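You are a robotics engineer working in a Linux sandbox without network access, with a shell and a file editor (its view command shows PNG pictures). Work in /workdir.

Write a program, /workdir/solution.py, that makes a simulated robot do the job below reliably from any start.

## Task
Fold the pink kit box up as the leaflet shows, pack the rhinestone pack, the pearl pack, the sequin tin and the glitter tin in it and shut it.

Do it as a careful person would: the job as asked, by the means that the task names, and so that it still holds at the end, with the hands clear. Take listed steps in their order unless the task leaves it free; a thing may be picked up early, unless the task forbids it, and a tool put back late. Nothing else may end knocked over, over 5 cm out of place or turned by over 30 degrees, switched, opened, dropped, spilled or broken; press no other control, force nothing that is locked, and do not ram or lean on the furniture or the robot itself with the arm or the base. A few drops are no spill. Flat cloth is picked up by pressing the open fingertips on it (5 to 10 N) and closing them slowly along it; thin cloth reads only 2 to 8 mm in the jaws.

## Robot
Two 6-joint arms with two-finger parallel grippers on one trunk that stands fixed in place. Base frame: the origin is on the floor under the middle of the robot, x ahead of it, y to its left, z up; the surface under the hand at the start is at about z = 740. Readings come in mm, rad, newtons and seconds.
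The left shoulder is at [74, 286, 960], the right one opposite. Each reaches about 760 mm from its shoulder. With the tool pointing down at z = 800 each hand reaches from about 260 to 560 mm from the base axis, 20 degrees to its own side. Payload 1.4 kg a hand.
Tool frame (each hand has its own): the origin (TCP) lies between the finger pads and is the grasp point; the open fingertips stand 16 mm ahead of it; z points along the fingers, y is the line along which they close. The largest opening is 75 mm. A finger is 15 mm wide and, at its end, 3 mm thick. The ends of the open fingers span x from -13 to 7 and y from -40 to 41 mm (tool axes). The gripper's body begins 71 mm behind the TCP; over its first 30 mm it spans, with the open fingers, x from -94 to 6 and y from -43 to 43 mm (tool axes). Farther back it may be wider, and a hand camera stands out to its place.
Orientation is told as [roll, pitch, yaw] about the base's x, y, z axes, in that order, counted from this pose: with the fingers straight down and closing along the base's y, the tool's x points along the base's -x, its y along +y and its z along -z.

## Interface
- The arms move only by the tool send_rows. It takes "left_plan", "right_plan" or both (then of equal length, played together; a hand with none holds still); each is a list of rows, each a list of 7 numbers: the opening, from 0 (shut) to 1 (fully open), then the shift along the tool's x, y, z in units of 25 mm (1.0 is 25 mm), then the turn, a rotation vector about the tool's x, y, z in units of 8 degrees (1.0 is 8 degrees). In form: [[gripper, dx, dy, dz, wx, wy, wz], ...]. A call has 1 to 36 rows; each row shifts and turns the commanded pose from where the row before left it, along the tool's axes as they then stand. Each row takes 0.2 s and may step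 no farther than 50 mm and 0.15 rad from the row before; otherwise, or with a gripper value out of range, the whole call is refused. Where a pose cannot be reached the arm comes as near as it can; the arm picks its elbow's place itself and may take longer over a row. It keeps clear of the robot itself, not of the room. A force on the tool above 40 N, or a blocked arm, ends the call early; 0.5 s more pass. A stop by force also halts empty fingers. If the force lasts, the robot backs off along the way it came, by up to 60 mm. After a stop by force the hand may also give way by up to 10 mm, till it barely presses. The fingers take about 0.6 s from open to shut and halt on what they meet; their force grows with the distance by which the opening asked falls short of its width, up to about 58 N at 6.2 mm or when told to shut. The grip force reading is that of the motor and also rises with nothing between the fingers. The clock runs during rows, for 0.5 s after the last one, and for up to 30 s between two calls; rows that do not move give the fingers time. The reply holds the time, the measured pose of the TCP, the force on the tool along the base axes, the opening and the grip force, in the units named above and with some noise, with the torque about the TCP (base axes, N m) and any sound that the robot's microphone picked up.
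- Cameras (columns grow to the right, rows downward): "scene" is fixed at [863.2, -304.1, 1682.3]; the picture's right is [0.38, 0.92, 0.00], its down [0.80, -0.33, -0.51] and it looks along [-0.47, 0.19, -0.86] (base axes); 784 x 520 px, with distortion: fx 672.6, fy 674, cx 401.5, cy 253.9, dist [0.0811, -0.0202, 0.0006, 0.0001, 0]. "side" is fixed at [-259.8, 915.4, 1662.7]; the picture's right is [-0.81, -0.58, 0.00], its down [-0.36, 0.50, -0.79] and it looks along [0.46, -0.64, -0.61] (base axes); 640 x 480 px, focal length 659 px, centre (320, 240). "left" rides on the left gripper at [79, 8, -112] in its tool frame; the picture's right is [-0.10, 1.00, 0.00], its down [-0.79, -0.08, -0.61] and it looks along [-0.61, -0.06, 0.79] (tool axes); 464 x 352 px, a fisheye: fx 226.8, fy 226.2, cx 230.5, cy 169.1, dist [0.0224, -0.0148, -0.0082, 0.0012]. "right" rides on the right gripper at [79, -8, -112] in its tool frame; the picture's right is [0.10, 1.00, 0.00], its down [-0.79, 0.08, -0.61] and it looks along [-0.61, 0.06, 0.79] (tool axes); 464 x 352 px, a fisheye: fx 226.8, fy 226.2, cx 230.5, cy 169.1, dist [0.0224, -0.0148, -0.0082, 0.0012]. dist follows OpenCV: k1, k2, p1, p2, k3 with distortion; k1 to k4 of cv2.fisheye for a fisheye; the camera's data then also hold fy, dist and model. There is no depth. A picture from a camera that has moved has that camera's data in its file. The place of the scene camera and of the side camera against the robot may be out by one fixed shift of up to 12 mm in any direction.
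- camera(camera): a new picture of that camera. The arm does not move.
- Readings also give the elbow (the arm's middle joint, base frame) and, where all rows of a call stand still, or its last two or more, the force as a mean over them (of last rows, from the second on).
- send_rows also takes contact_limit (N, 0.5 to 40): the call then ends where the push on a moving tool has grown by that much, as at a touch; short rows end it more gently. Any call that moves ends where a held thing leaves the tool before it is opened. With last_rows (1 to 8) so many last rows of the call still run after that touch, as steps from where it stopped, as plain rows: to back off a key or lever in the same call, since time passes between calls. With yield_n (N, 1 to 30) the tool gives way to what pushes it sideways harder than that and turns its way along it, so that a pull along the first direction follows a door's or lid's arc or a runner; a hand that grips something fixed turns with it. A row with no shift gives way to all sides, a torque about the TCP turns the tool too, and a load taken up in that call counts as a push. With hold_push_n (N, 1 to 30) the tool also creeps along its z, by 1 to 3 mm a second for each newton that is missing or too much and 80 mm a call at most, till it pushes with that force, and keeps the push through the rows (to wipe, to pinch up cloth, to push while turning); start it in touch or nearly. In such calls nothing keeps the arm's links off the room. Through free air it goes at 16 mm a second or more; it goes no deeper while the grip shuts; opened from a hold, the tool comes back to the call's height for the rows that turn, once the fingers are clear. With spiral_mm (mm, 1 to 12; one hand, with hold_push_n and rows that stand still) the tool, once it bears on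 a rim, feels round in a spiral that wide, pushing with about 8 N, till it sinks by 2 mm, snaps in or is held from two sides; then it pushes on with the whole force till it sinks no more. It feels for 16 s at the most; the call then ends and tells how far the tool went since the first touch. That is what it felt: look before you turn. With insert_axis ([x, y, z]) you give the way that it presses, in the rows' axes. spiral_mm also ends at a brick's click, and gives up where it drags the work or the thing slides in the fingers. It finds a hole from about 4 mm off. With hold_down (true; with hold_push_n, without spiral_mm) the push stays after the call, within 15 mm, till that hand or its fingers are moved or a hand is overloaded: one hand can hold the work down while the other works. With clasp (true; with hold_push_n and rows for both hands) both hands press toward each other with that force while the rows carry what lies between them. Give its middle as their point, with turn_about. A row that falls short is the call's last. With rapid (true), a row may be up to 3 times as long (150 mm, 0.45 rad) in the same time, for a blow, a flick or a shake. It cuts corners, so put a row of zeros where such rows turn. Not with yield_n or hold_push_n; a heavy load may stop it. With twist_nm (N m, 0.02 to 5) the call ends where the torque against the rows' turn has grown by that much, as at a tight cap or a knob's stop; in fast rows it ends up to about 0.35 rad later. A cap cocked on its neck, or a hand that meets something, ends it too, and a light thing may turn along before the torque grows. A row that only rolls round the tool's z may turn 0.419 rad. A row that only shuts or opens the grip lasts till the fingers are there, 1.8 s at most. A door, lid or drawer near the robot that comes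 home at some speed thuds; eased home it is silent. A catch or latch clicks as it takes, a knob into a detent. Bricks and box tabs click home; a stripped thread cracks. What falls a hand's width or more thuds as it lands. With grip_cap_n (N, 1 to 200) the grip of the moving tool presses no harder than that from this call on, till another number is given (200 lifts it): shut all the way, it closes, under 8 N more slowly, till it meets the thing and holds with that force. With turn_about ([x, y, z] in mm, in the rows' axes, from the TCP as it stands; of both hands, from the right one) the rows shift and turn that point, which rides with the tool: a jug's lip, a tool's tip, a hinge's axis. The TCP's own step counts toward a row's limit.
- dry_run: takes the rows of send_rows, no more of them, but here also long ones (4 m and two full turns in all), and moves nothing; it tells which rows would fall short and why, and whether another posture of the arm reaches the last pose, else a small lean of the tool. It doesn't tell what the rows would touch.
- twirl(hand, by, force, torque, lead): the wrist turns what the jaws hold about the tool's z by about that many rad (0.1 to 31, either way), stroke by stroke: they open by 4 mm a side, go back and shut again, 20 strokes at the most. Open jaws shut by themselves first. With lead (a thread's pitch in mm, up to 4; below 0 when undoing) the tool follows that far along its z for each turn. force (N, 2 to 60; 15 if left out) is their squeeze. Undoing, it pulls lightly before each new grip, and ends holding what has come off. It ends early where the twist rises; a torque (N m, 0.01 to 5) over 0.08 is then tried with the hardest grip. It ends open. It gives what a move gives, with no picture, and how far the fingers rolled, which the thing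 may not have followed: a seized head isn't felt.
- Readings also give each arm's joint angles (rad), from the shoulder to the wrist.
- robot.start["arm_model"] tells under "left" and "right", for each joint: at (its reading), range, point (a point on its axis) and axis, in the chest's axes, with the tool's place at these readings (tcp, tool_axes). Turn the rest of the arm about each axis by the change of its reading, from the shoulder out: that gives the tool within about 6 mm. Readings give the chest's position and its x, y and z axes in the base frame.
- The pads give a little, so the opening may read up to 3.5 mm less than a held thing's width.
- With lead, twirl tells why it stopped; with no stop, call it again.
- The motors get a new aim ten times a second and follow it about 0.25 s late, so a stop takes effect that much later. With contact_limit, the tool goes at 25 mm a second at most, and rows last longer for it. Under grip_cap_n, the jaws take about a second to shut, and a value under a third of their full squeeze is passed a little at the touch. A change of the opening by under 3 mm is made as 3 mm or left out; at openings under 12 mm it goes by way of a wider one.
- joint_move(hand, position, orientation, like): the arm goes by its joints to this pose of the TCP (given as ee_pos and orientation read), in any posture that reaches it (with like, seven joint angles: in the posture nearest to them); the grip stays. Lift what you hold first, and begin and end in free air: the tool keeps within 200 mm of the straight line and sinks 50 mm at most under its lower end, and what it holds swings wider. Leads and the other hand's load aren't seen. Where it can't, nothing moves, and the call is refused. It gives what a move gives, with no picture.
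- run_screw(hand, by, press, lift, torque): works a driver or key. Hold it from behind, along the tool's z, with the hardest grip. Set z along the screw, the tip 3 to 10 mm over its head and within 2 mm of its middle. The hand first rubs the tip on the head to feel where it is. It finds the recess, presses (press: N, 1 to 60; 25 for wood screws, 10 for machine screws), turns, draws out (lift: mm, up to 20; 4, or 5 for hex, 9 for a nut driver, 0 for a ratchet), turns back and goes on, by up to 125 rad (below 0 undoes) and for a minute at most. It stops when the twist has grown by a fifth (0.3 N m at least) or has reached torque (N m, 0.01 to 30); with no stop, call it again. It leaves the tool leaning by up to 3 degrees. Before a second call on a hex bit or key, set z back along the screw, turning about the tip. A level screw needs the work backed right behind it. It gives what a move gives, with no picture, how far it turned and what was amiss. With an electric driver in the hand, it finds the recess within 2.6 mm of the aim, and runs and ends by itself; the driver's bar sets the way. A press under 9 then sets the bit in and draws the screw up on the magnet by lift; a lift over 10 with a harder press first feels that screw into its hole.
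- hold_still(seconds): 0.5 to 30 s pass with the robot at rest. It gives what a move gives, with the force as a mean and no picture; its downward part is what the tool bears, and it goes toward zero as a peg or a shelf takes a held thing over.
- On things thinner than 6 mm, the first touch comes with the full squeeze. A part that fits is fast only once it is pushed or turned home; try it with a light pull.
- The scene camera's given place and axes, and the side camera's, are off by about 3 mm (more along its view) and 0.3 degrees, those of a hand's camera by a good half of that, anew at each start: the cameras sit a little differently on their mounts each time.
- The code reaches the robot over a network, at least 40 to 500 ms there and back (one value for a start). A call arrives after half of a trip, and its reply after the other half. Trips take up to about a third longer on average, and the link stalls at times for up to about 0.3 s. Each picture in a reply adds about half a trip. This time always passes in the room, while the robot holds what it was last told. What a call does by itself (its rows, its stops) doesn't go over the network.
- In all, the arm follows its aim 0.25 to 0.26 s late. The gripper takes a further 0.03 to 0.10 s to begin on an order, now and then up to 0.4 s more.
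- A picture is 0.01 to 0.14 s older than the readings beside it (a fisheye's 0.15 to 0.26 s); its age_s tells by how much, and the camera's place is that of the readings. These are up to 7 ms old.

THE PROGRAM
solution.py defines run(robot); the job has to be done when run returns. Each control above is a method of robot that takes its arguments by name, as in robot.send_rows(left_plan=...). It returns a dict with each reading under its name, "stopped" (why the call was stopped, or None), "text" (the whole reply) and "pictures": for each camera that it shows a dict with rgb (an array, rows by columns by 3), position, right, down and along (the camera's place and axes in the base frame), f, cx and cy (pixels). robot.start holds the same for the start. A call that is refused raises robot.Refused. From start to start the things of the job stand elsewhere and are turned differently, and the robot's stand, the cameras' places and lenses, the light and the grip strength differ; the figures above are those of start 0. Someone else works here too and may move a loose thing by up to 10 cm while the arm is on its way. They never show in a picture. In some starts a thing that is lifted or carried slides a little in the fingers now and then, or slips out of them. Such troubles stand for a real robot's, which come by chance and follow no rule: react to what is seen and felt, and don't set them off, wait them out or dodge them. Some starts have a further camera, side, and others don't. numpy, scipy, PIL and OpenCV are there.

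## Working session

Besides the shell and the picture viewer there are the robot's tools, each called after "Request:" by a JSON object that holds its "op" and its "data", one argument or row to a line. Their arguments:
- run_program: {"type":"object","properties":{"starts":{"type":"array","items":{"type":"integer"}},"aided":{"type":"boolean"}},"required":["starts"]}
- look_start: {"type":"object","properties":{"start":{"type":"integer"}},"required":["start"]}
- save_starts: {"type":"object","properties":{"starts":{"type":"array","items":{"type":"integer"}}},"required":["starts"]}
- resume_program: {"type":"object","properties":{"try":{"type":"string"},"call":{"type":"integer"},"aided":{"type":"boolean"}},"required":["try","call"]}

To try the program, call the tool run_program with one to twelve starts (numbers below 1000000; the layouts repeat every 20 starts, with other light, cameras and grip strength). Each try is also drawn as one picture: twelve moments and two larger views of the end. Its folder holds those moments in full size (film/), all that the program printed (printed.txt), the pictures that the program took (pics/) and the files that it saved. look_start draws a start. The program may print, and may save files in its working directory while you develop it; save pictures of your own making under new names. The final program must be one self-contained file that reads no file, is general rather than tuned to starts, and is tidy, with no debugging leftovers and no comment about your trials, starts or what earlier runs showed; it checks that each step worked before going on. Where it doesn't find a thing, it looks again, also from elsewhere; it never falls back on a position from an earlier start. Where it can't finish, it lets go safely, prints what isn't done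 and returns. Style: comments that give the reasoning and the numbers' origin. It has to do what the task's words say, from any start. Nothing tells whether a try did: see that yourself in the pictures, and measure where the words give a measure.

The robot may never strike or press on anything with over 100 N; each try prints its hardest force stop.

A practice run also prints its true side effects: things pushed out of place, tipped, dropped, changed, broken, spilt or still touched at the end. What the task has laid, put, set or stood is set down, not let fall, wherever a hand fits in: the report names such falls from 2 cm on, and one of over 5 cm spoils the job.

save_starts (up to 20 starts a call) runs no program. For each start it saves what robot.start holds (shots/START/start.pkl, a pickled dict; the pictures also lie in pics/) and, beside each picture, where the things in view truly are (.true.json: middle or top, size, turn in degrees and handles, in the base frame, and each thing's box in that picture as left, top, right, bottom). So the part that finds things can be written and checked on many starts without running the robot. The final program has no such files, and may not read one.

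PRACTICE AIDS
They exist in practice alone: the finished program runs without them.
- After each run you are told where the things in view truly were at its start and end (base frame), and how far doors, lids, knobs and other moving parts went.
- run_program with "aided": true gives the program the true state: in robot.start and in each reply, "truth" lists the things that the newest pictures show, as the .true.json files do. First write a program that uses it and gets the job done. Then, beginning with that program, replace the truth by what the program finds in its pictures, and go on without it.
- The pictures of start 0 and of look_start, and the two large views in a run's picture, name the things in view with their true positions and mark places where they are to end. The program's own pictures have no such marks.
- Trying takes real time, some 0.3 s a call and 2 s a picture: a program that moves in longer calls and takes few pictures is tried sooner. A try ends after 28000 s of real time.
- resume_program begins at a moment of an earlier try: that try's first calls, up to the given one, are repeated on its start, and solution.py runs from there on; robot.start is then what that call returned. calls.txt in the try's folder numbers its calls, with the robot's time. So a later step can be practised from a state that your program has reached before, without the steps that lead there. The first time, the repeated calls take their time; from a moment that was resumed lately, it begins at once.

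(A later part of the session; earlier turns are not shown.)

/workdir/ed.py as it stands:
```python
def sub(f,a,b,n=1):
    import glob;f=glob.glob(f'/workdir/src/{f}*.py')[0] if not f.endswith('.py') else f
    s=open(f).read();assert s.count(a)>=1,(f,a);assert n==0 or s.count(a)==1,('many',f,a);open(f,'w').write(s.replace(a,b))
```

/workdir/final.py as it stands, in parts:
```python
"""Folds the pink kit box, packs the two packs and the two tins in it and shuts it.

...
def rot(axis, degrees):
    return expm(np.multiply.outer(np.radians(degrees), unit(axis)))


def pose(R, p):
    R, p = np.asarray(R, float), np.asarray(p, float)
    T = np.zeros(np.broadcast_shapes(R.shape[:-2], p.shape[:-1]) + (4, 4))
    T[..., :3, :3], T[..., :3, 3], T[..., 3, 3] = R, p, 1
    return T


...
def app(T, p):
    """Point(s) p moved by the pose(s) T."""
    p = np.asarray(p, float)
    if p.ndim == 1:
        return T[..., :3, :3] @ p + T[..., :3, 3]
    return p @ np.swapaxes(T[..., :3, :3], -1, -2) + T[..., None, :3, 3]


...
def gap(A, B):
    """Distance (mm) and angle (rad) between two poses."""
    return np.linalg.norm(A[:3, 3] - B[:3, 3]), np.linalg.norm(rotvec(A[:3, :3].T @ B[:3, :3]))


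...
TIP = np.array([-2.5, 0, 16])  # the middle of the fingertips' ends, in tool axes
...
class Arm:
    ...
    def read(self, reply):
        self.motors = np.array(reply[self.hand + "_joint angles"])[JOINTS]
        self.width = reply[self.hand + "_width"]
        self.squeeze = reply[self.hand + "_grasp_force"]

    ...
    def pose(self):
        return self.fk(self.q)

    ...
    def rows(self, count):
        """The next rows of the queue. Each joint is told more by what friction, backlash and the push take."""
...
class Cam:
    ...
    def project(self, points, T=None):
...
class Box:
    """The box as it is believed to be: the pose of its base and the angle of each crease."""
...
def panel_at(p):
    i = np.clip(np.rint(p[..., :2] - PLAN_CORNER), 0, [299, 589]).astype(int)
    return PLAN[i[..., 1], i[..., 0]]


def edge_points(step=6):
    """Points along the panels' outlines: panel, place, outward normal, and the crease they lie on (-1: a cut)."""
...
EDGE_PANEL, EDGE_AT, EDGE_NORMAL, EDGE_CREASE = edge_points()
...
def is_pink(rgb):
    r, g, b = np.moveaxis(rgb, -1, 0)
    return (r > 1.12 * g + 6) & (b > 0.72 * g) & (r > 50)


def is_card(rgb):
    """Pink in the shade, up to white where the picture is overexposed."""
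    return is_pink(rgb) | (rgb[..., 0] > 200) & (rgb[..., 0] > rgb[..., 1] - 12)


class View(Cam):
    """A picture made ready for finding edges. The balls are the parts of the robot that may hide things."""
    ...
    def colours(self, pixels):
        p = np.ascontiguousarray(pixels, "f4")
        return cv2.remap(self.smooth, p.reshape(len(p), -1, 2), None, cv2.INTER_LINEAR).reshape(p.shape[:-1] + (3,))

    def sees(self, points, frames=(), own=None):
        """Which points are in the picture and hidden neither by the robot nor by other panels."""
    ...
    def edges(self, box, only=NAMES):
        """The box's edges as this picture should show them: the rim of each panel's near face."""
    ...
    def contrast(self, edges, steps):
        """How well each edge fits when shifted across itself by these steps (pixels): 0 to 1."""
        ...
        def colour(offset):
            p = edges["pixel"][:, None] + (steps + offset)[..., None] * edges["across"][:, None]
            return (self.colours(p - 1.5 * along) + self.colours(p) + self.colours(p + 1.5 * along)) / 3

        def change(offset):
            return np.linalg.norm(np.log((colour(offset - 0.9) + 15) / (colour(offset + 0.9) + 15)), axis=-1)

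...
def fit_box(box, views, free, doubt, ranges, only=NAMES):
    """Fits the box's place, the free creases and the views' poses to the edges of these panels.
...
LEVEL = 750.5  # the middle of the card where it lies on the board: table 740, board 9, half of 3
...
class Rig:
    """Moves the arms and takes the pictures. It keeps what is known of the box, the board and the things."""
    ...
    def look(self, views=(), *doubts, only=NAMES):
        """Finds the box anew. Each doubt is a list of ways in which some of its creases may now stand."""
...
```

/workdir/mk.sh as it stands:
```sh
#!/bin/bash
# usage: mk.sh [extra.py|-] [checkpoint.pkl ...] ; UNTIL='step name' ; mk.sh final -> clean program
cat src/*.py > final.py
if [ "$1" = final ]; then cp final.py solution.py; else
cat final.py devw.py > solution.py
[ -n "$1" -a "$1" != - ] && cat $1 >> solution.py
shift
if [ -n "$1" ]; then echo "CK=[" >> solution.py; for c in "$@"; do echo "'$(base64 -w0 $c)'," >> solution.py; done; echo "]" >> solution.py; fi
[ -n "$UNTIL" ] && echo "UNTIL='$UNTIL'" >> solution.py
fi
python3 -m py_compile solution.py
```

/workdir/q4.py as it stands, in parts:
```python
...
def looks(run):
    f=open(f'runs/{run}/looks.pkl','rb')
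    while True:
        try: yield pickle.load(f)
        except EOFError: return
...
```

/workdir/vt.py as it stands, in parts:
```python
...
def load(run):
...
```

```bash
cd /workdir && cat > q9.py <<'E'
"""calibration shots of a run: q9.py run"""
exec(open('final.py').read())
import pickle,sys
L=[]
with open(f'runs/{sys.argv[1]}/looks.pkl','rb') as f:
    while True:
        try: L.append(pickle.load(f))
        except EOFError: break
def unpack(d):
    rgb=cv2.imdecode(d['jpg'],1)[...,::-1]
    return rgb
S=[l for l in L if l['kind']=='shot']
print([int(l['ok']) for l in S])
ims=[cv2.resize(unpack(l['views'][0]),(310,235)) for l in S[:20]]
while len(ims)%5: ims.append(0*ims[0])
cv2.imwrite('tmp_shots.png',np.vstack([np.hstack(ims[i:i+5]) for i in range(0,len(ims),5)])[...,::-1])
E
python3 q9.py 079_start99; cat src/05_see.py
```

```text
[0, 0, 0, 1, 0, 0, 0, 0, 0, 0, 0, 1, 1, 0, 0, 0, 0, 0, 0, 0]
# ---------------------------------------------------------------- seeing the box

NAMES = list(PANELS)
PLAN_CORNER = np.array([-150, -220])
PLAN = np.full((590, 300), -1, np.int16)  # which panel lies at each square millimetre of the blank
for _i, _name in enumerate(NAMES):
    cv2.fillPoly(PLAN, [np.int32((np.array(PANELS[_name][3]) - PLAN_CORNER) * 16)], _i, shift=4)


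# How far behind one panel a point of another has to lie to be hidden by it. At a crease, the two run into each other.
HIDING = np.array([[np.inf if a == b else 5 if a == PANELS[b][0] or b == PANELS[a][0] else 1 for a in NAMES] for b in NAMES])


def panel_at(p):
    i = np.clip(np.rint(p[..., :2] - PLAN_CORNER), 0, [299, 589]).astype(int)
    return PLAN[i[..., 1], i[..., 0]]


def edge_points(step=6):
    """Points along the panels' outlines: panel, place, outward normal, and the crease they lie on (-1: a cut)."""
    found = []
    for i, (name, (parent, _, _, outline)) in enumerate(PANELS.items()):
        for a, b in zip(np.array(outline), np.roll(outline, -1, 0)):
            length = np.linalg.norm(b - a)
            normal = unit([b[1] - a[1], a[0] - b[0], 0])
            for t in np.linspace(3, length - 3, max(1, round(length / step))) if length > 9 else []:
                p = np.r_[a + (b - a) * t / length, 0]
                j = int(panel_at(p + 1.6 * normal))
                crease = -1 if j < 0 or j == i else i if NAMES[j] == parent else j if PANELS[NAMES[j]][0] == name else -1
                found.append((i, p, normal, crease))
    return [np.array(x) for x in zip(*found)]


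EDGE_PANEL, EDGE_AT, EDGE_NORMAL, EDGE_CREASE = edge_points()


def hue_saturation_value(rgb):
    return np.moveaxis(cv2.cvtColor(rgb.astype("f4") / 255, cv2.COLOR_RGB2HSV), -1, 0)


def is_board(rgb):
    hue, saturation, _ = hue_saturation_value(rgb)
    return (np.abs(hue - 180) < 26) & (saturation > 0.15)


def is_pink(rgb):
    r, g, b = np.moveaxis(rgb, -1, 0)
    return (r > 1.12 * g + 6) & (b > 0.72 * g) & (r > 50)


def is_card(rgb):
    """Pink in the shade, up to white where the picture is overexposed."""
    return is_pink(rgb) | (rgb[..., 0] > 200) & (rgb[..., 0] > rgb[..., 1] - 12)


class View(Cam):
    """A picture made ready for finding edges. The balls are the parts of the robot that may hide things."""

    def __init__(self, picture, balls):
        super().__init__(picture)
        self.balls = balls
        self.given = self.T  # its pose before any fit
        self.doubt = (7.0, 0.006)  # about that pose: mm and rad
        self.smooth = cv2.GaussianBlur(self.rgb.astype("f4"), (0, 0), 0.7)

    def colours(self, pixels):
        p = np.ascontiguousarray(pixels, "f4")
        return cv2.remap(self.smooth, p.reshape(len(p), -1, 2), None, cv2.INTER_LINEAR).reshape(p.shape[:-1] + (3,))

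    def sees(self, points, frames=(), own=None):
        """Which points are in the picture and hidden neither by the robot nor by other panels."""
        eye, p = self.T[:3, 3], self.project(points)
        reach = np.linalg.norm(points - eye, axis=1)
        rays = (points - eye) / reach[:, None]
        seen = (p > 6).all(1) & (p < np.array(self.rgb.shape[1::-1]) - 7).all(1) & (rays @ self.T[:3, 2] > 0.5)
        middles, radii = self.balls[0] - eye, self.balls[1]
        along = rays @ middles.T
        hit = ((middles ** 2).sum(1) - along ** 2 < (radii + 0.008 * along) ** 2) & (along > radii + 15) & (along < reach[:, None])
        seen &= ~hit.any(1)
        for i, T in enumerate(frames):
            start, way = app(inv(T), eye), rays @ T[:3, :3]
            margin = 5 if own is None else HIDING[i, own]
            for face in (-1.5, 1.5):
                t = (face - start[2]) / np.where(np.abs(way[:, 2]) < 1e-6, 1e-6, way[:, 2])
                seen &= ~((t > 0) & (t < reach - margin) & (panel_at(start + way * t[:, None]) == i))
        return seen

    def edges(self, box, only=NAMES):
        """The box's edges as this picture should show them: the rim of each panel's near face."""
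        frames = np.array(list(box.frames().values()))
        fold = np.array([box.angles[n] for n in NAMES])[EDGE_CREASE] * (EDGE_CREASE >= 0)
        k = np.flatnonzero(((EDGE_CREASE < 0) | (fold > 25)) & np.isin(EDGE_PANEL, [NAMES.index(n) for n in only]))
        T, normal = frames[EDGE_PANEL[k]], EDGE_NORMAL[k]
        eye = unit(app(inv(T), self.T[:3, 3]) - EDGE_AT[k])
        up = np.sign(eye[:, 2])
        inset = 1.5 * np.tan(np.radians(np.minimum(fold[k], 120)) / 2)  # inside a fold the two faces meet short of the crease
        at = EDGE_AT[k] + np.outer(1.5 * up, Z) - normal * (inset * (up > 0))[:, None]
        cut = (EDGE_CREASE[k] < 0) & ((eye * normal).sum(1) > 0)  # the card's thickness shows
        offsets = np.stack([0 * normal, np.cross(Z, normal), normal, np.outer(-3 * up * cut, Z)], 1)
        points = app(T, at[:, None] + offsets)
        keep = self.sees(points[:, 0], frames, EDGE_PANEL[k]) & (np.abs(eye[:, 2]) > 0.1)
        p = self.project(points[keep].reshape(-1, 3)).reshape(-1, 4, 2)
        across = unit((p[:, 1] - p[:, 0])[:, ::-1] * [1, -1] + 1e-9)
        across *= np.sign(((p[:, 2] - p[:, 0]) * across).sum(1))[:, None]
        return dict(panel=EDGE_PANEL[k][keep], at=at[keep], point=points[keep, 0], pixel=p[:, 0], across=across,
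                    band=((p[:, 3] - p[:, 0]) * across).sum(1), crease=EDGE_CREASE[k][keep] >= 0)

    def contrast(self, edges, steps):
        """How well each edge fits when shifted across itself by these steps (pixels): 0 to 1."""
        along = edges["across"][:, None, ::-1] * [1, -1]

        def colour(offset):
            p = edges["pixel"][:, None] + (steps + offset)[..., None] * edges["across"][:, None]
            return (self.colours(p - 1.5 * along) + self.colours(p) + self.colours(p + 1.5 * along)) / 3

        def change(offset):
            return np.linalg.norm(np.log((colour(offset - 0.9) + 15) / (colour(offset + 0.9) + 15)), axis=-1)

        zero = np.zeros((len(along), 1))
        strength = np.maximum((change(zero) + change(edges["band"][:, None])) / 2 - 0.02, 0)
        return strength / (strength + 0.2) * is_card(colour(zero - 2.0))

    def pinkness(self):
        return 1.0 * is_pink(self.smooth) - is_board(self.smooth)

    def cover(self, box):
        """How much more card than board, in square millimetres, the picture shows within the box's outline."""
        shape = np.zeros(self.rgb.shape[:2], "u1")
        for corners in box.outlines().values():
            rim = np.linspace(corners, np.roll(corners, -1, 0), 4, endpoint=False, axis=1).reshape(-1, 3)  # the lens bends lines
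            cv2.fillPoly(shape, [np.int32(self.project(rim) * 16)], 1, shift=4)
        return self.pinkness[shape > 0].sum() * (gap(self.T, box.T)[0] / self.f[0]) ** 2

    def support(self, box, only):
        """The contrast along the box's edges, less what any line would get. The cover rules out gross errors."""
        edges = self.edges(box, only)
        lines = (self.contrast(edges, np.array([-0.8, 0, 0.8])).max(1) - 0.15).sum() if len(edges["at"]) else 0.0
        return lines + self.cover(box) / 200


def fit_box(box, views, free, doubt, ranges, only=NAMES):
    """Fits the box's place, the free creases and the views' poses to the edges of these panels.

    The edges are sought within the ranges (pixels), one after the other. Returns the box and the share
    of its edges that were found."""
    spread = np.r_[doubt, doubt, doubt / 150, [4.0] * len(free), np.repeat([view.doubt for view in views], 3)]
    n = 3 + len(free)

    def unpack(x):
        x = x * spread
        angles = {name: box.angles[name] + d for name, d in zip(free, x[3:n])}
        return (Box(box.T @ pose(spin(2, x[2]), [x[0], x[1], 0]), box.angles | angles),
                [view.given @ twist(d) for view, d in zip(views, x[n:].reshape(-1, 6))])

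    def misfit(x):
        moved, eyes = unpack(x)
        frames = np.array(list(moved.frames().values()))
        pixels = [view.project(app(frames[e["panel"]], e["at"][:, None])[:, 0], eye) for view, eye, e in zip(views, eyes, found)]
        return np.concatenate([((p - e["pixel"]) * e["across"]).sum(1) for p, e in zip(pixels, found)])

    x = np.zeros(len(spread))
    for reach in ranges:
        moved, eyes = unpack(x)
        found, weights = [], []
        for view, eye in zip(views, eyes):
            view.T = eye
            # The fixed cameras stand far off, so the same shift is fewer pixels in them.
            e, steps = view.edges(moved, only), np.arange(-reach - 0.5, reach + 0.6, 0.5) * (1 if view.fisheye else 0.7)
            if len(e["at"]):
                c = view.contrast(e, steps)
                i, k = np.argmax((c * (1 - 0.4 * (steps / steps[-1]) ** 2))[:, 1:-1], 1) + 1, np.arange(len(c))
                before, best, after = c[k, i - 1], c[k, i], c[k, i + 1]
                fine = np.clip(0.5 * (before - after) / np.minimum(before - 2 * best + after, -1e-4), -1, 1)
                e["pixel"] = e["pixel"] + (steps[i] + fine * (steps[1] - steps[0]))[:, None] * e["across"]
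                weights.append(np.clip((best - 0.1) / 0.3, 0, 1) * np.where(e["crease"], 0.3, 1))
            found.append(e)
        if sum(w.sum() for w in weights) < 15:
            return box, 0.0
        weights, r = np.concatenate(weights), misfit(x)
        J = np.column_stack([(misfit(x + d) - r) / 0.01 for d in 0.01 * np.eye(len(x))])
        dx = np.zeros(len(x))
        for scale in np.geomspace(reach, max(0.7, reach / 4), 6):
            # Neighbouring points err alike, so each counts as if it were good to only 2.5 px.
            w = weights / (1 + ((r + J @ dx) / scale) ** 2) ** 2 / 2.5 ** 2
            dx = -np.linalg.solve(J.T @ (w[:, None] * J) + np.eye(len(x)), J.T @ (w * r) + x)
        x = x + dx
    moved, eyes = unpack(x)
    for view, eye in zip(views, eyes):
        view.T = eye
    cuts = ~np.concatenate([e["crease"] for e in found])
    return moved, ((np.abs(misfit(x)) < 1.3) & (weights > 0.3))[cuts].sum() / max(cuts.sum(), 30)


def best_choice(box, views, choices):
    """The box folded in that one of these ways which the views support best."""
    panels = {n for name in choices[0] for n in carried(name)}
    return max((box.folded(choice) for choice in choices), key=lambda b: sum(view.support(b, panels) for view in views))


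def any_angle(name, least=0, most=124):
    return [{name: angle} for angle in np.arange(least, most + 1, 2.0)]


def pose_weight(view, box, mount):
    """The matrix that turns an error in the tool's pose into the rms shift of the edges, in fifths of a pixel."""
    e = view.edges(box)
    steps = np.array([0.1] * 3 + [0.001] * 3)
    moved = [view.project(e["point"], view.T @ inv(mount) @ twist(d) @ mount) for d in np.diag(steps)]
    J = ((moved - e["pixel"]) * e["across"]).sum(-1).T / steps
    return np.linalg.cholesky(J.T @ J / len(J) + 1e-9 * np.eye(6)).T / 0.2
```

View /workdir/tmp_shots.png

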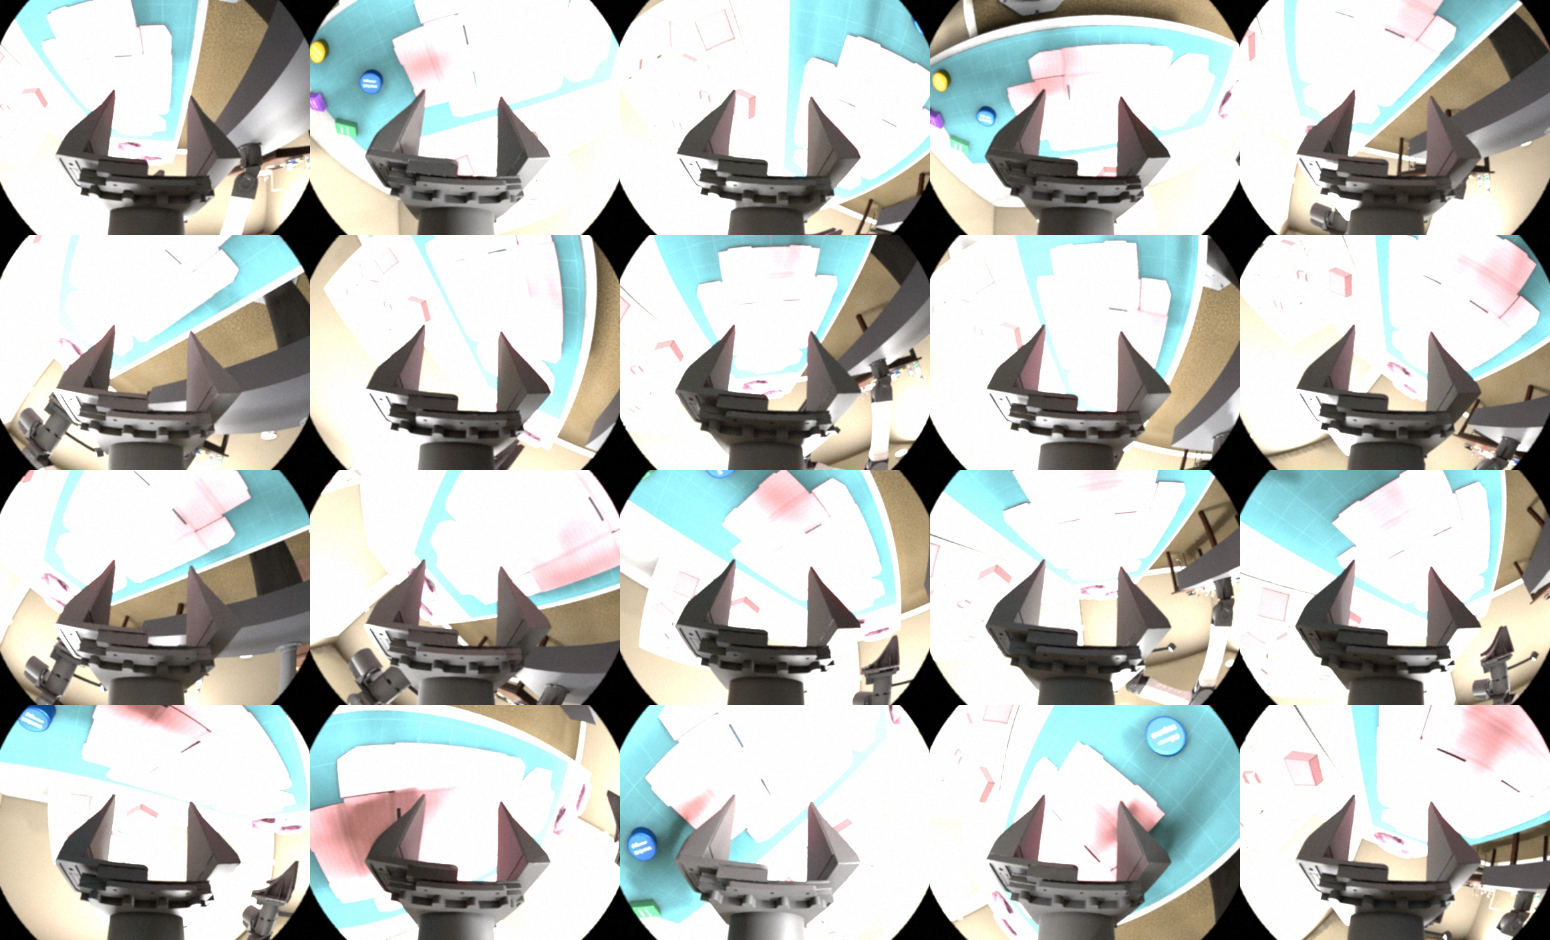

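```bash
cd /workdir && cat > lk.py <<'E'
"""helpers to load looks.pkl"""
exec(open('final.py').read())
import pickle,sys
def load(run):
    L=[]
    with open(f'runs/{run}/looks.pkl','rb') as f:
        while True:
            try: L.append(pickle.load(f))
            except EOFError: return L
def mkview(d, gain=None):
    v=View.__new__(View); v.__dict__.update({k:x for k,x in d.items() if k!='jpg'})
    v.rgb=np.ascontiguousarray(cv2.imdecode(d['jpg'],1)[...,::-1])
    if gain is not None: v.rgb=np.clip(v.rgb.astype('f4')*gain,0,255).astype('u1')
    v.smooth=cv2.GaussianBlur(v.rgb.astype('f4'),(0,0),0.7); return v
def draw(v,box,scale=2):
    im=cv2.resize(v.rgb,None,fx=scale,fy=scale,interpolation=cv2.INTER_CUBIC); e=v.edges(box)
    for p in e['pixel']: cv2.circle(im,tuple(np.int32((p+0.5)*scale*16-8)),14,(255,0,0),-1,cv2.LINE_AA,4)
    return im
E
cat > q10.py <<'E'
exec(open('lk.py').read())
S=[l for l in load(sys.argv[1]) if l['kind']=='shot']; ims=[]
for n,l in enumerate(S):
    v=mkview(l['views'][0]); box=Box(*l['before']); v.doubt=(20,0.06); g=v.given
    _,share=fit_box(box,[v],[],0.01,(30,20,12,6,3,2,2)); e=v.edges(box)
    steps=np.arange(-4,4.1,.25); c=v.contrast(e,steps); i=c.argmax(1)
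    print(n,l['ok'],'share %.2f'%share,len(e['at']),'best c',np.percentile(c.max(1),[10,50,90]).round(2),'off',np.percentile(steps[i][c.max(1)>.15],[10,50,90]).round(1),'band',np.percentile(e['band'],[10,50,90]).round(1), 'shift %.0f'%gap(g,v.T)[0])
    if n in (1,4,7,17): ims.append(draw(v,box,1.6))
cv2.imwrite('tmp_shots.png',np.vstack([np.hstack(ims[:2]),np.hstack(ims[2:4])])[...,::-1])
E
python3 q10.py 079_start99
```

```text
0 False share 0.63 322 best c [0.   0.34 0.63] off [-0.5  0.   1.2] band [0. 0. 1.] shift 23
1 False share 0.57 241 best c [0.   0.25 0.68] off [-0.2  0.   1. ] band [0. 0. 1.] shift 15
2 False share 0.42 187 best c [0.   0.47 0.73] off [-1.2  0.2  3.2] band [0. 0. 1.] shift 29
3 True share 0.75 292 best c [0.   0.41 0.68] off [-0.5  0.   1.5] band [0. 0. 1.] shift 16
4 False share 0.24 265 best c [0.   0.   0.68] off [-1.7  0.4  4. ] band [0.  0.  0.8] shift 18
5 False share 0.21 255 best c [0.   0.   0.64] off [-3.   0.2  2.9] band [0.  0.  0.7] shift 34
6 False share 0.33 276 best c [0.   0.   0.71] off [-1.5 -0.2  2. ] band [0.  0.  1.4] shift 33
7 False share 0.26 355 best c [0.   0.11 0.73] off [-3.   0.   3.2] band [0.  0.  1.4] shift 39
8 False share 0.45 261 best c [0.   0.32 0.69] off [-2.5  0.   2.2] band [0.  0.  0.6] shift 10
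9 False share 0.68 257 best c [0.   0.36 0.62] off [-0.5  0.   0.8] band [0. 0. 1.] shift 16
10 False share 0.62 266 best c [0.   0.35 0.67] off [-0.5  0.   1.9] band [0.  0.  0.8] shift 4
11 True share 0.76 183 best c [0.   0.38 0.65] off [-0.5  0.   1. ] band [0.  0.  0.7] shift 7
12 True share 0.75 288 best c [0.   0.42 0.66] off [-0.5  0.   1.5] band [0. 0. 1.] shift 5
13 False share 0.33 316 best c [0.   0.12 0.74] off [-0.9  0.2  4. ] band [0.  0.  1.6] shift 20
14 False share 0.30 324 best c [0.   0.17 0.74] off [-2.2  0.   3.5] band [0.  0.  1.5] shift 23
15 False share 0.43 282 best c [0.   0.25 0.68] off [-1.2  0.   3.5] band [0.  0.  1.6] shift 16
16 False share 0.62 263 best c [0.   0.43 0.72] off [-0.5  0.   1.5] band [0.  0.  1.3] shift 5
17 False share 0.43 208 best c [0.   0.17 0.65] off [-0.2  0.   2. ] band [0.  0.  1.3] shift 5
18 False share 0.68 116 best c [0.   0.42 0.71] off [-0.2  0.   1. ] band [0.  0.  1.2] shift 20
19 False share 0.69 221 best c [0.   0.33 0.55] off [-0.2  0.   1.2] band [0.  0.  1.4] shift 8
```

View /workdir/tmp_shots.png

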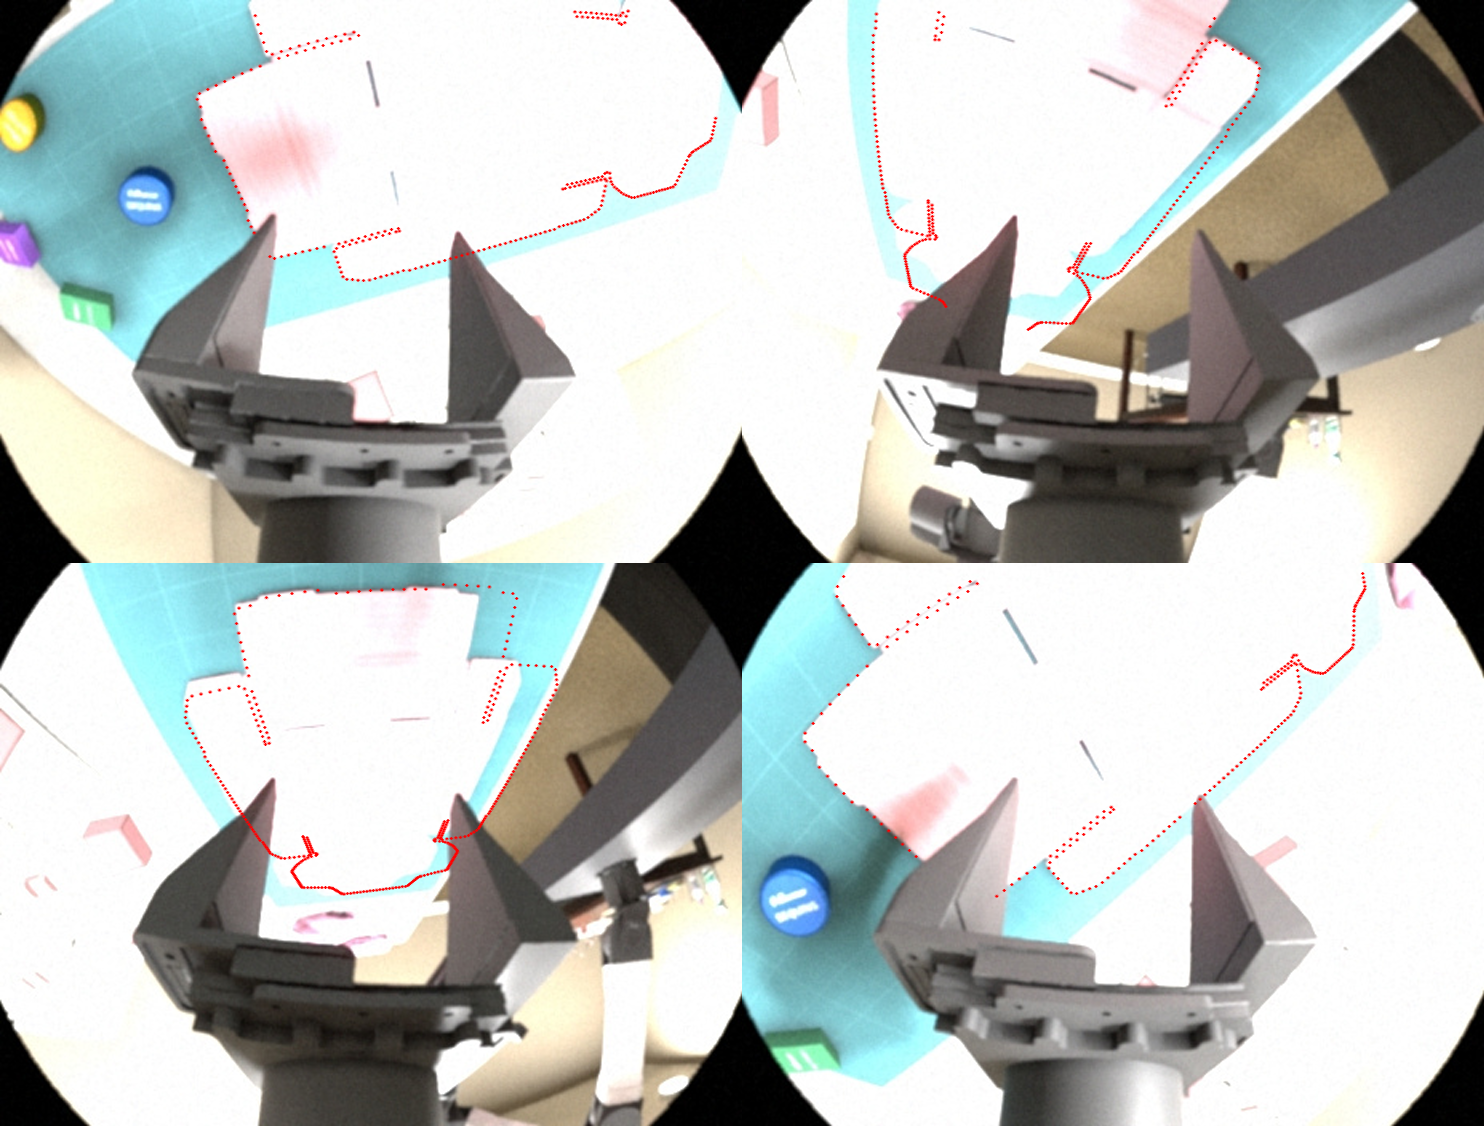

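```bash
cd /workdir && cat > q11.py <<'E'
exec(open('lk.py').read())
import glob,os
def blank(v,box):
    m=np.zeros(v.rgb.shape[:2],'u1'); P=app(box.T,np.array([[u,w,1.5] for u in range(-70,71,10) for w in range(-180,300,10)],float)); P=P[v.sees(P)]
    return np.median(v.colours(v.project(P)[:,None])[:,0],0) if len(P)>20 else None
for run in sorted(os.path.basename(os.path.dirname(p)) for p in glob.glob('runs/0[5-9]*/looks.pkl')):
    L=load(run); S=[l for l in L if l['kind']=='shot']
    if not S: continue
    out={}
    for l in S:
        v=mkview(l['views'][0]); c=blank(v,Box(*l['before']))
        out.setdefault(v.name,[]).append((l['ok'],c if c is not None else np.zeros(3)))
    l=[l for l in L if l['kind']=='look'][0]
    print(run[4:],*[f"{k[0]} {sum(o for o,_ in x)}/{len(x)} {np.median([c for _,c in x],0).astype(int)}" for k,x in out.items()],*[f"{d['name']} {blank(mkview(d),Box(*l['after'])).astype(int)}" for d in l['views']])
E
timeout 550 python3 q11.py; ls shots | wc -l
```

```text
start24 r 11/15 [253 208 212] l 11/11 [234 191 200] scene [225 170 176] side [252 210 215]
start26 r 11/12 [248 186 191] l 11/12 [222 168 176] scene [215 165 170] side [244 179 174]
start31 r 11/12 [220 156 154] l 11/11 [218 153 151] scene [253 182 178] side [228 165 167]
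start33 r 11/11 [250 201 204] l 11/12 [251 181 173] scene [249 193 195] side [227 164 164]
start40 r 11/11 [228 169 166] l 11/13 [253 244 235] scene [227 161 153] side [149 110 111]
start42 r 11/11 [224 179 188] l 11/13 [228 170 175] scene [181 128 134] side [251 187 193]
start47 r 11/11 [208 155 162] l 11/13 [231 192 198] scene [251 165 162] side [166 113 119]
start53 r 11/11 [252 181 182] l 11/11 [230 163 163] scene [252 193 198] side [210 154 161]
start44 r 11/11 [253 222 221] l 11/11 [245 182 185] scene [177 133 137] side [227 166 167]
start45 r 11/11 [243 188 194] l 11/12 [249 186 187] scene [232 182 194] side [183 135 134]
start48 r 11/11 [218 156 153] l 11/12 [251 189 186] scene [224 159 155] side [198 138 137]
start52 r 11/12 [215 150 148] l 11/14 [238 182 179] scene [204 144 146] side [194 139 139]
start44 r 11/11 [253 222 221] l 11/11 [245 183 185] scene [177 133 137] side [228 166 167]
start45 r 11/11 [243 187 193] l 11/12 [249 186 187] scene [232 182 194] side [183 135 134]
start48 r 11/11 [216 154 152] l 11/12 [253 197 194] scene [223 159 155] side [197 138 136]
start52 r 11/12 [218 152 150] l 11/14 [236 185 183] scene [204 143 145] side [193 138 138]
start43 r 11/12 [206 145 144] l 11/11 [223 172 181] scene [192 139 139] side [211 156 159]
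start51 r 11/12 [236 175 182] l 11/11 [240 170 174] scene [250 186 192] side [240 188 200]
start54 r 11/11 [210 159 158] l 11/11 [242 182 183] scene [206 151 157] side [188 138 138]
start67 r 11/11 [244 173 161] l 11/12 [234 179 172] scene [252 181 169] side [224 152 140]
start46 r 11/11 [225 173 172] l 11/12 [228 173 177] scene [197 148 148] side [253 202 205]
start71 r 11/12 [233 164 162] l 11/12 [245 181 181] scene [209 147 145] side [253 199 198]
start72 r 11/12 [189 140 143] l 11/12 [219 176 186] scene [198 146 147] side [164 119 120]
start73 r 11/11 [230 177 167] l 11/12 [242 181 172] scene [234 169 160] side [240 181 171]
start60 r 11/11 [226 168 180] l 11/13 [243 183 193] scene [192 141 147] side [213 167 180]
start62 r 11/11 [207 154 150] l 11/13 [231 175 177] scene [200 142 140] side [253 205 196]
start69 r 11/12 [251 195 195] l 11/11 [240 194 200] scene [247 186 188] side [243 195 203]
start70 r 11/12 [183 134 132] l 11/12 [246 183 177] scene [171 120 118] side [200 139 136]
start75 r 11/11 [240 167 164] l 11/11 [228 155 150] scene [214 153 153] side [250 177 177]
start76 r 11/11 [237 180 177] l 11/12 [253 202 197] scene [251 189 183] side [194 137 130]
start77 r 11/11 [225 170 172] l 11/13 [253 208 204] scene [204 149 145] side [202 146 143]
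start91 r 11/12 [230 177 180] l 11/12 [236 189 194] scene [217 163 165] side [221 166 172]
start78 r 11/11 [211 169 179] l 11/11 [253 204 207] scene [253 203 204] side [208 151 155]
start79 r 11/13 [243 197 199] l 11/12 [244 185 185] scene [241 184 186] side [239 183 185]
start81 r 11/11 [223 166 161] l 11/11 [242 182 189] scene [242 181 177] side [231 172 169]
start82 r 11/11 [246 187 190] l 11/12 [253 201 203] scene [245 188 196] side [230 161 166]
start83 r 11/11 [219 162 154] l 11/11 [253 198 191] scene [251 187 181] side [241 172 165]
start84 r 11/13 [252 175 160] l 11/11 [253 179 172] scene [205 150 151] side [220 169 168]
start98 r 11/11 [253 212 222] l 11/11 [230 172 172] scene [240 176 180] side [237 175 176]
start99 r 3/20 [254 254 254] scene [253 200 206] side [253 207 209]
20
```

Request:
{"op": "save_starts", "data": {
  "starts": [1000,1001,1002,1003,1004,1005,1006,1007,1008,1009,1010,1011,1012,1013,1014,1015,1016,1017,1018,1019]
}}

```text
shots/1000: start.pkl, pics/000_scene.true.json, pics/000_right.true.json, pics/000_left.true.json, pics/000_side.true.json
shots/1001: start.pkl, pics/000_scene.true.json, pics/000_right.true.json, pics/000_left.true.json, pics/000_side.true.json
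shots/1002: start.pkl, pics/000_scene.true.json, pics/000_right.true.json, pics/000_left.true.json, pics/000_side.true.json
shots/1003: start.pkl, pics/000_scene.true.json, pics/000_right.true.json, pics/000_left.true.json, pics/000_side.true.json
shots/1004: start.pkl, pics/000_scene.true.json, pics/000_right.true.json, pics/000_left.true.json, pics/000_side.true.json
shots/1005: start.pkl, pics/000_scene.true.json, pics/000_right.true.json, pics/000_left.true.json, pics/000_side.true.json
shots/1006: start.pkl, pics/000_scene.true.json, pics/000_right.true.json, pics/000_left.true.json, pics/000_side.true.json
shots/1007: start.pkl, pics/000_scene.true.json, pics/000_right.true.json, pics/000_left.true.json, pics/000_side.true.json
shots/1008: start.pkl, pics/000_scene.true.json, pics/000_right.true.json, pics/000_left.true.json, pics/000_side.true.json
shots/1009: start.pkl, pics/000_scene.true.json, pics/000_right.true.json, pics/000_left.true.json, pics/000_side.true.json
shots/1010: start.pkl, pics/000_scene.true.json, pics/000_right.true.json, pics/000_left.true.json, pics/000_side.true.json
shots/1011: start.pkl, pics/000_scene.true.json, pics/000_right.true.json, pics/000_left.true.json, pics/000_side.true.json
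shots/1012: start.pkl, pics/000_scene.true.json, pics/000_right.true.json, pics/000_left.true.json, pics/000_side.true.json
shots/1013: start.pkl, pics/000_scene.true.json, pics/000_right.true.json, pics/000_left.true.json, pics/000_side.true.json
shots/1014: start.pkl, pics/000_scene.true.json, pics/000_right.true.json, pics/000_left.true.json, pics/000_side.true.json
shots/1015: start.pkl, pics/000_scene.true.json, pics/000_right.true.json, pics/000_left.true.json, pics/000_side.true.json
shots/1016: start.pkl, pics/000_scene.true.json, pics/000_right.true.json, pics/000_left.true.json, pics/000_side.true.json
shots/1017: start.pkl, pics/000_scene.true.json, pics/000_right.true.json, pics/000_left.true.json, pics/000_side.true.json
shots/1018: start.pkl, pics/000_scene.true.json, pics/000_right.true.json, pics/000_left.true.json, pics/000_side.true.json
shots/1019: start.pkl, pics/000_scene.true.json, pics/000_right.true.json, pics/000_left.true.json, pics/000_side.true.json
```

```bash
cd /workdir && cp -r src src_079 && python3 - <<'E'
from ed import sub
sub('05', '''    """Points along the panels' outlines: panel, place, outward normal, and the crease they lie on (-1: a cut)."""''',
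'''    """Points along the panels' outlines: panel, place, outward normal, their crease (-1: a cut), whether at a narrow slit."""''')
sub('05', "found.append((i, p, normal, crease))", "found.append((i, p, normal, crease, panel_at(p + 6 * normal) >= 0))")
sub('05', "EDGE_PANEL, EDGE_AT, EDGE_NORMAL, EDGE_CREASE = edge_points()", "EDGE_PANEL, EDGE_AT, EDGE_NORMAL, EDGE_CREASE, EDGE_SLIT = edge_points()")
sub('05', '''def is_card(rgb):
    """Pink in the shade, up to white where the picture is overexposed."""
    return is_pink(rgb) | (rgb[..., 0] > 200) & (rgb[..., 0] > rgb[..., 1] - 12)
''', '''def is_card(rgb):
    """Pink in the shade, up to white where the picture is overexposed."""
    return is_pink(rgb) | (rgb[..., 0] > 200) & (rgb[..., 0] > rgb[..., 1] - 12)


def glare(rgb):
    """From 0 to 1, how far the picture is washed out."""
    return np.clip((rgb.min(-1) - 225) / 25, 0, 1)
''')
sub('05', '''crease=EDGE_CREASE[k][keep] >= 0)''', '''crease=EDGE_CREASE[k][keep] >= 0, slit=EDGE_SLIT[k][keep])''')
sub('05', '''        strength = np.maximum((change(zero) + change(edges["band"][:, None])) / 2 - 0.02, 0)
        return strength / (strength + 0.2) * is_card(colour(zero - 2.0))
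''', '''        strength = np.maximum((change(zero) + change(edges["band"][:, None])) / 2 - 0.02, 0)
        inner = colour(zero - 2.0)
        return strength / (strength + 0.2 - 0.14 * glare(inner)) * is_card(inner)  # in glare, even the outline is faint
''')
sub('05', '''    cuts = ~np.concatenate([e["crease"] for e in found])
''', '''    cuts = ~np.concatenate([e["crease"] | e["slit"] & (glare(view.colours(e["pixel"])) > 0.5)  # glare fills the slits
                            for view, e in zip(views, found) if len(e["at"])])
''')
E
./mk.sh; python3 q10.py 079_start99 2>&1 | cut -c1-200
```

```text
0 False share 0.81 324 best c [0.   0.62 0.84] off [-0.8  0.   0.8] band [0. 0. 1.] shift 24
1 False share 0.90 236 best c [0.   0.52 0.77] off [-0.5  0.   1.2] band [0.  0.  0.8] shift 18
2 False share 0.60 188 best c [0.   0.73 0.9 ] off [-1.2  0.2  3.2] band [0. 0. 1.] shift 28
3 True share 0.87 293 best c [0.   0.65 0.83] off [-0.5  0.   1.5] band [0. 0. 1.] shift 16
4 False share 0.82 264 best c [0.   0.61 0.82] off [-0.5  0.2  1.5] band [0.  0.  0.8] shift 5
5 False share 0.61 246 best c [0.   0.36 0.84] off [-0.2  0.2  1.9] band [0.  0.  0.7] shift 6
6 False share 0.83 234 best c [0.   0.57 0.86] off [-0.2  0.   1.7] band [0.  0.  1.3] shift 9
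7 False share 0.83 333 best c [0.   0.59 0.84] off [-0.5  0.2  1. ] band [0.  0.  1.2] shift 6
8 False share 0.81 275 best c [0.   0.59 0.88] off [-0.5  0.1  1.2] band [0.  0.  0.7] shift 6
9 False share 0.85 257 best c [0.   0.62 0.82] off [-0.5  0.   0.5] band [0. 0. 1.] shift 15
10 False share 0.85 261 best c [0.   0.59 0.84] off [-0.8  0.2  1.8] band [0.  0.  0.7] shift 4
11 True share 0.93 185 best c [0.   0.66 0.73] off [-0.5  0.   0.8] band [0.  0.  0.7] shift 6
12 True share 0.87 289 best c [0.   0.69 0.83] off [-0.5  0.2  0.8] band [0. 0. 1.] shift 4
13 False share 0.38 301 best c [0.   0.15 0.87] off [-3.3  0.   3.3] band [0.  0.  1.5] shift 24
14 False share 0.86 311 best c [0.   0.62 0.82] off [-0.6  0.2  1.1] band [0.  0.  1.4] shift 4
15 False share 0.48 279 best c [0.   0.51 0.85] off [-1.5  0.   3. ] band [0.  0.  1.6] shift 17
16 False share 0.84 262 best c [0.   0.69 0.85] off [-0.5  0.2  1.2] band [0.  0.  1.2] shift 6
17 False share 0.76 209 best c [0.   0.41 0.84] off [-0.2  0.   1.8] band [0.  0.  1.3] shift 5
18 False share 0.78 119 best c [0.   0.68 0.87] off [-0.2  0.   0.5] band [0.  0.  1.2] shift 20
19 False share 0.93 221 best c [0.   0.62 0.8 ] off [-0.2  0.2  0.8] band [0.  0.  1.4] shift 8
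```

```bash
cd /workdir && cat > q12.py <<'E'
"""replays looks with brighter hand pictures: q12.py prog gain run..."""
import sys; prog,gain=sys.argv[1],float(sys.argv[2])
exec(open('lk.py').read().replace("'final.py'","prog"))
import collections
E=collections.defaultdict(list)
def blankcol(v,box):
    P=app(box.T,np.array([[u,w,1.5] for u in range(-70,71,10) for w in range(-180,300,10)],float)); P=P[v.sees(P)]
    return np.median(v.colours(v.project(P)[:,None])[:,0],0) if len(P)>20 else None
for run in sys.argv[3:]:
    L=load(run); g={}
    for l in L:
        if l['kind']=='shot':
            v=mkview(l['views'][0]); c=blankcol(v,Box(*l['before']))
            if c is not None: g.setdefault(v.name,[]).append(c[1])
    g={k:(gain/np.median(x) if gain else 1) for k,x in g.items()}
    for l in L:
        if l['kind']!='look' or not l['doubts'] or not any(d['name'] in g for d in l['views']): continue
        views=[mkview(d,g.get(d['name'])) for d in l['views']]
        for v in views: v.T=v.given
        rig=Rig.__new__(Rig); rig.box=Box(*l['before']); rig.fixed_views=lambda:[]
        named=list(dict.fromkeys(x for ch in l['doubts'] for x in ch[0])); c0=min(d['call'] for d in l['views'])
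        try: rig.look(views,*l['doubts'],**l['k'])
        except Failed: E['FAIL'].append(0); continue
        t=l['truth'].get('pink kit box'); T=l['off']@pose(rot(Z,t['yaw']),t['centre'][:2]+[LEVEL]); E['place'].append(gap(T,rig.box.T)[0])
        for n in named:
            t=l['truth'].get('pink kit box '+n,{})
            if 'now' in t and t['call']>=c0: E[n.replace('left ','').replace('right ','')].append(rig.box.angles[n]-max(0,t['now']))
for n,e in E.items(): e=np.array(e); print(f'{n:11} n{len(e):3} med {np.median(e):5.1f} rms {np.sqrt((np.clip(e,-10,10)**2).mean()):4.1f} >8:',e[abs(e)>8].round())
E
cat src_079/*.py > old.py
(timeout 560 python3 q12.py old.py 290 079_start81 079_start83 071_start60 > o1.txt 2>&1 &) ; timeout 560 python3 q12.py final.py 290 079_start81 079_start83 071_start60 > o2.txt 2>&1; sleep 5; echo OLD; cat o1.txt; echo NEW; cat o2.txt
```

```text
OLD
place       n128 med   0.6 rms  1.0 >8: []
side        n 71 med  -0.9 rms  1.2 >8: []
back ear    n  6 med   0.1 rms  0.7 >8: []
front ear   n  6 med  -0.0 rms  0.5 >8: []
front wall  n  6 med   0.8 rms  1.9 >8: []
wall top    n  6 med  -2.0 rms  5.2 >8: [-44.]
inner wall  n  6 med  -0.3 rms  4.2 >8: [-28.]
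lid flap    n 23 med   0.9 rms  3.8 >8: [10. 15.]
lid wing    n 37 med  -1.1 rms  2.6 >8: []
lid         n 12 med  -1.6 rms  3.5 >8: []
back wall   n  4 med   1.4 rms  1.6 >8: []
NEW
place       n128 med   0.7 rms  1.0 >8: []
side        n 71 med  -1.2 rms  1.4 >8: []
back ear    n  6 med   0.1 rms  0.6 >8: []
front ear   n  6 med  -0.1 rms  0.5 >8: []
front wall  n  6 med   0.6 rms  0.7 >8: []
wall top    n  6 med   0.1 rms  1.3 >8: []
inner wall  n  6 med   0.6 rms  1.3 >8: []
lid flap    n 23 med  -0.2 rms  3.9 >8: [10. 11.]
lid wing    n 37 med  -1.1 rms  2.6 >8: []
lid         n 12 med  -1.5 rms  3.1 >8: []
back wall   n  4 med   0.7 rms  1.2 >8: []
```

```bash
cd /workdir && (timeout 560 python3 q12.py final.py 0 079_start81 079_start83 071_start60 > o1.txt 2>&1 &) ; timeout 560 python3 q12.py final.py 360 079_start81 079_start83 071_start60 > o2.txt 2>&1; sleep 5; echo PLAIN; cat o1.txt; echo G360; cat o2.txt; python3 - <<'E'
exec(open('lk.py').read())
R=pickle.load(open('runs/079_start84/rows.pkl','rb'))
for c,ctl,who,t,A in R:
    if ctl=='send_rows' and who[1]=='fold_ear' and (414<c<460 or 505<c or 368<c<378):
        a=A[0];print(c,app(a['pose'],TIP).round(),(app(a['pose'],TIP)-app(a['goal'],TIP)).round(),a['f'])
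E
```

```text
PLAIN
place       n128 med   0.6 rms  1.1 >8: []
side        n 71 med  -1.1 rms  1.1 >8: []
back ear    n  6 med   0.0 rms  0.4 >8: []
front ear   n  6 med   0.1 rms  0.4 >8: []
front wall  n  6 med   0.6 rms  1.9 >8: []
wall top    n  6 med  -1.9 rms  5.2 >8: [-42.]
inner wall  n  6 med  -0.1 rms  4.2 >8: [-28.]
lid flap    n 23 med   0.4 rms  3.6 >8: [ 8. 13.]
lid wing    n 37 med  -1.6 rms  2.4 >8: []
lid         n 12 med  -2.7 rms  3.5 >8: []
back wall   n  4 med   0.9 rms  1.3 >8: []
G360
place       n128 med   0.6 rms  1.0 >8: []
side        n 71 med  -1.3 rms  1.5 >8: []
back ear    n  6 med  -0.2 rms  0.9 >8: []
front ear   n  6 med  -0.0 rms  0.9 >8: []
front wall  n  6 med   1.0 rms  2.9 >8: []
wall top    n  6 med  -5.1 rms  6.2 >8: [ -8. -44.]
inner wall  n  6 med  -0.2 rms  4.2 >8: [-28.]
lid flap    n 23 med  -0.1 rms  3.7 >8: [15.]
lid wing    n 37 med  -1.5 rms  2.9 >8: []
lid         n 12 med  -1.1 rms  3.4 >8: []
back wall   n  4 med   1.3 rms  1.5 >8: []
371 [306. 430. 912.] [ 1. -1. -3.] [-0.2, -1.4, -2.2]
373 [424. 186. 787.] [-0. 15. 11.] [0.7, 10.2, 12.2]
374 [420. 192. 787.] [-46.  71.  21.] [-0.7, -0.2, 0.9]
416 [305. 429. 914.] [-0. -1. -0.] [1.3, 0.1, 0.5]
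418 [527. -35. 768.] [-11.  -0.  -8.] [4.6, -2.5, -1.5]
419 [497.  39. 762.] [-1.  4. -4.] [2.0, -1.8, -1.7]
421 [540. -32. 839.] [2. 2. 1.] [-7.4, 3.6, -1.3]
443 [303. 430. 914.] [-2. -1. -0.] [1.8, 1.3, 0.1]
445 [504.  -3. 766.] [-12.   2.  -8.] [0.7, 0.0, -1.9]
446 [472.  58. 761.] [-2.  3. -3.] [3.6, -1.3, -1.6]
448 [515.  -5. 835.] [-1.  1. -0.] [-0.7, -0.9, -2.2]
457 [302. 431. 914.] [-3.  0. -1.] [1.5, 0.4, 0.2]
459 [499.  -4. 767.] [-12.   3.  -6.] [7.1, -2.6, -1.2]
513 [304. 430. 914.] [-1. -1. -1.] [1.0, 0.2, 0.6]
515 [501. -10. 774.] [-2.  0.  1.] [8.2, -4.2, 0.5]
516 [475.  60. 771.] [ 5. -2.  6.] [3.3, -2.7, -0.7]
518 [503.  -8. 833.] [ 0.  2. -2.] [-2.1, 1.7, -1.6]
```

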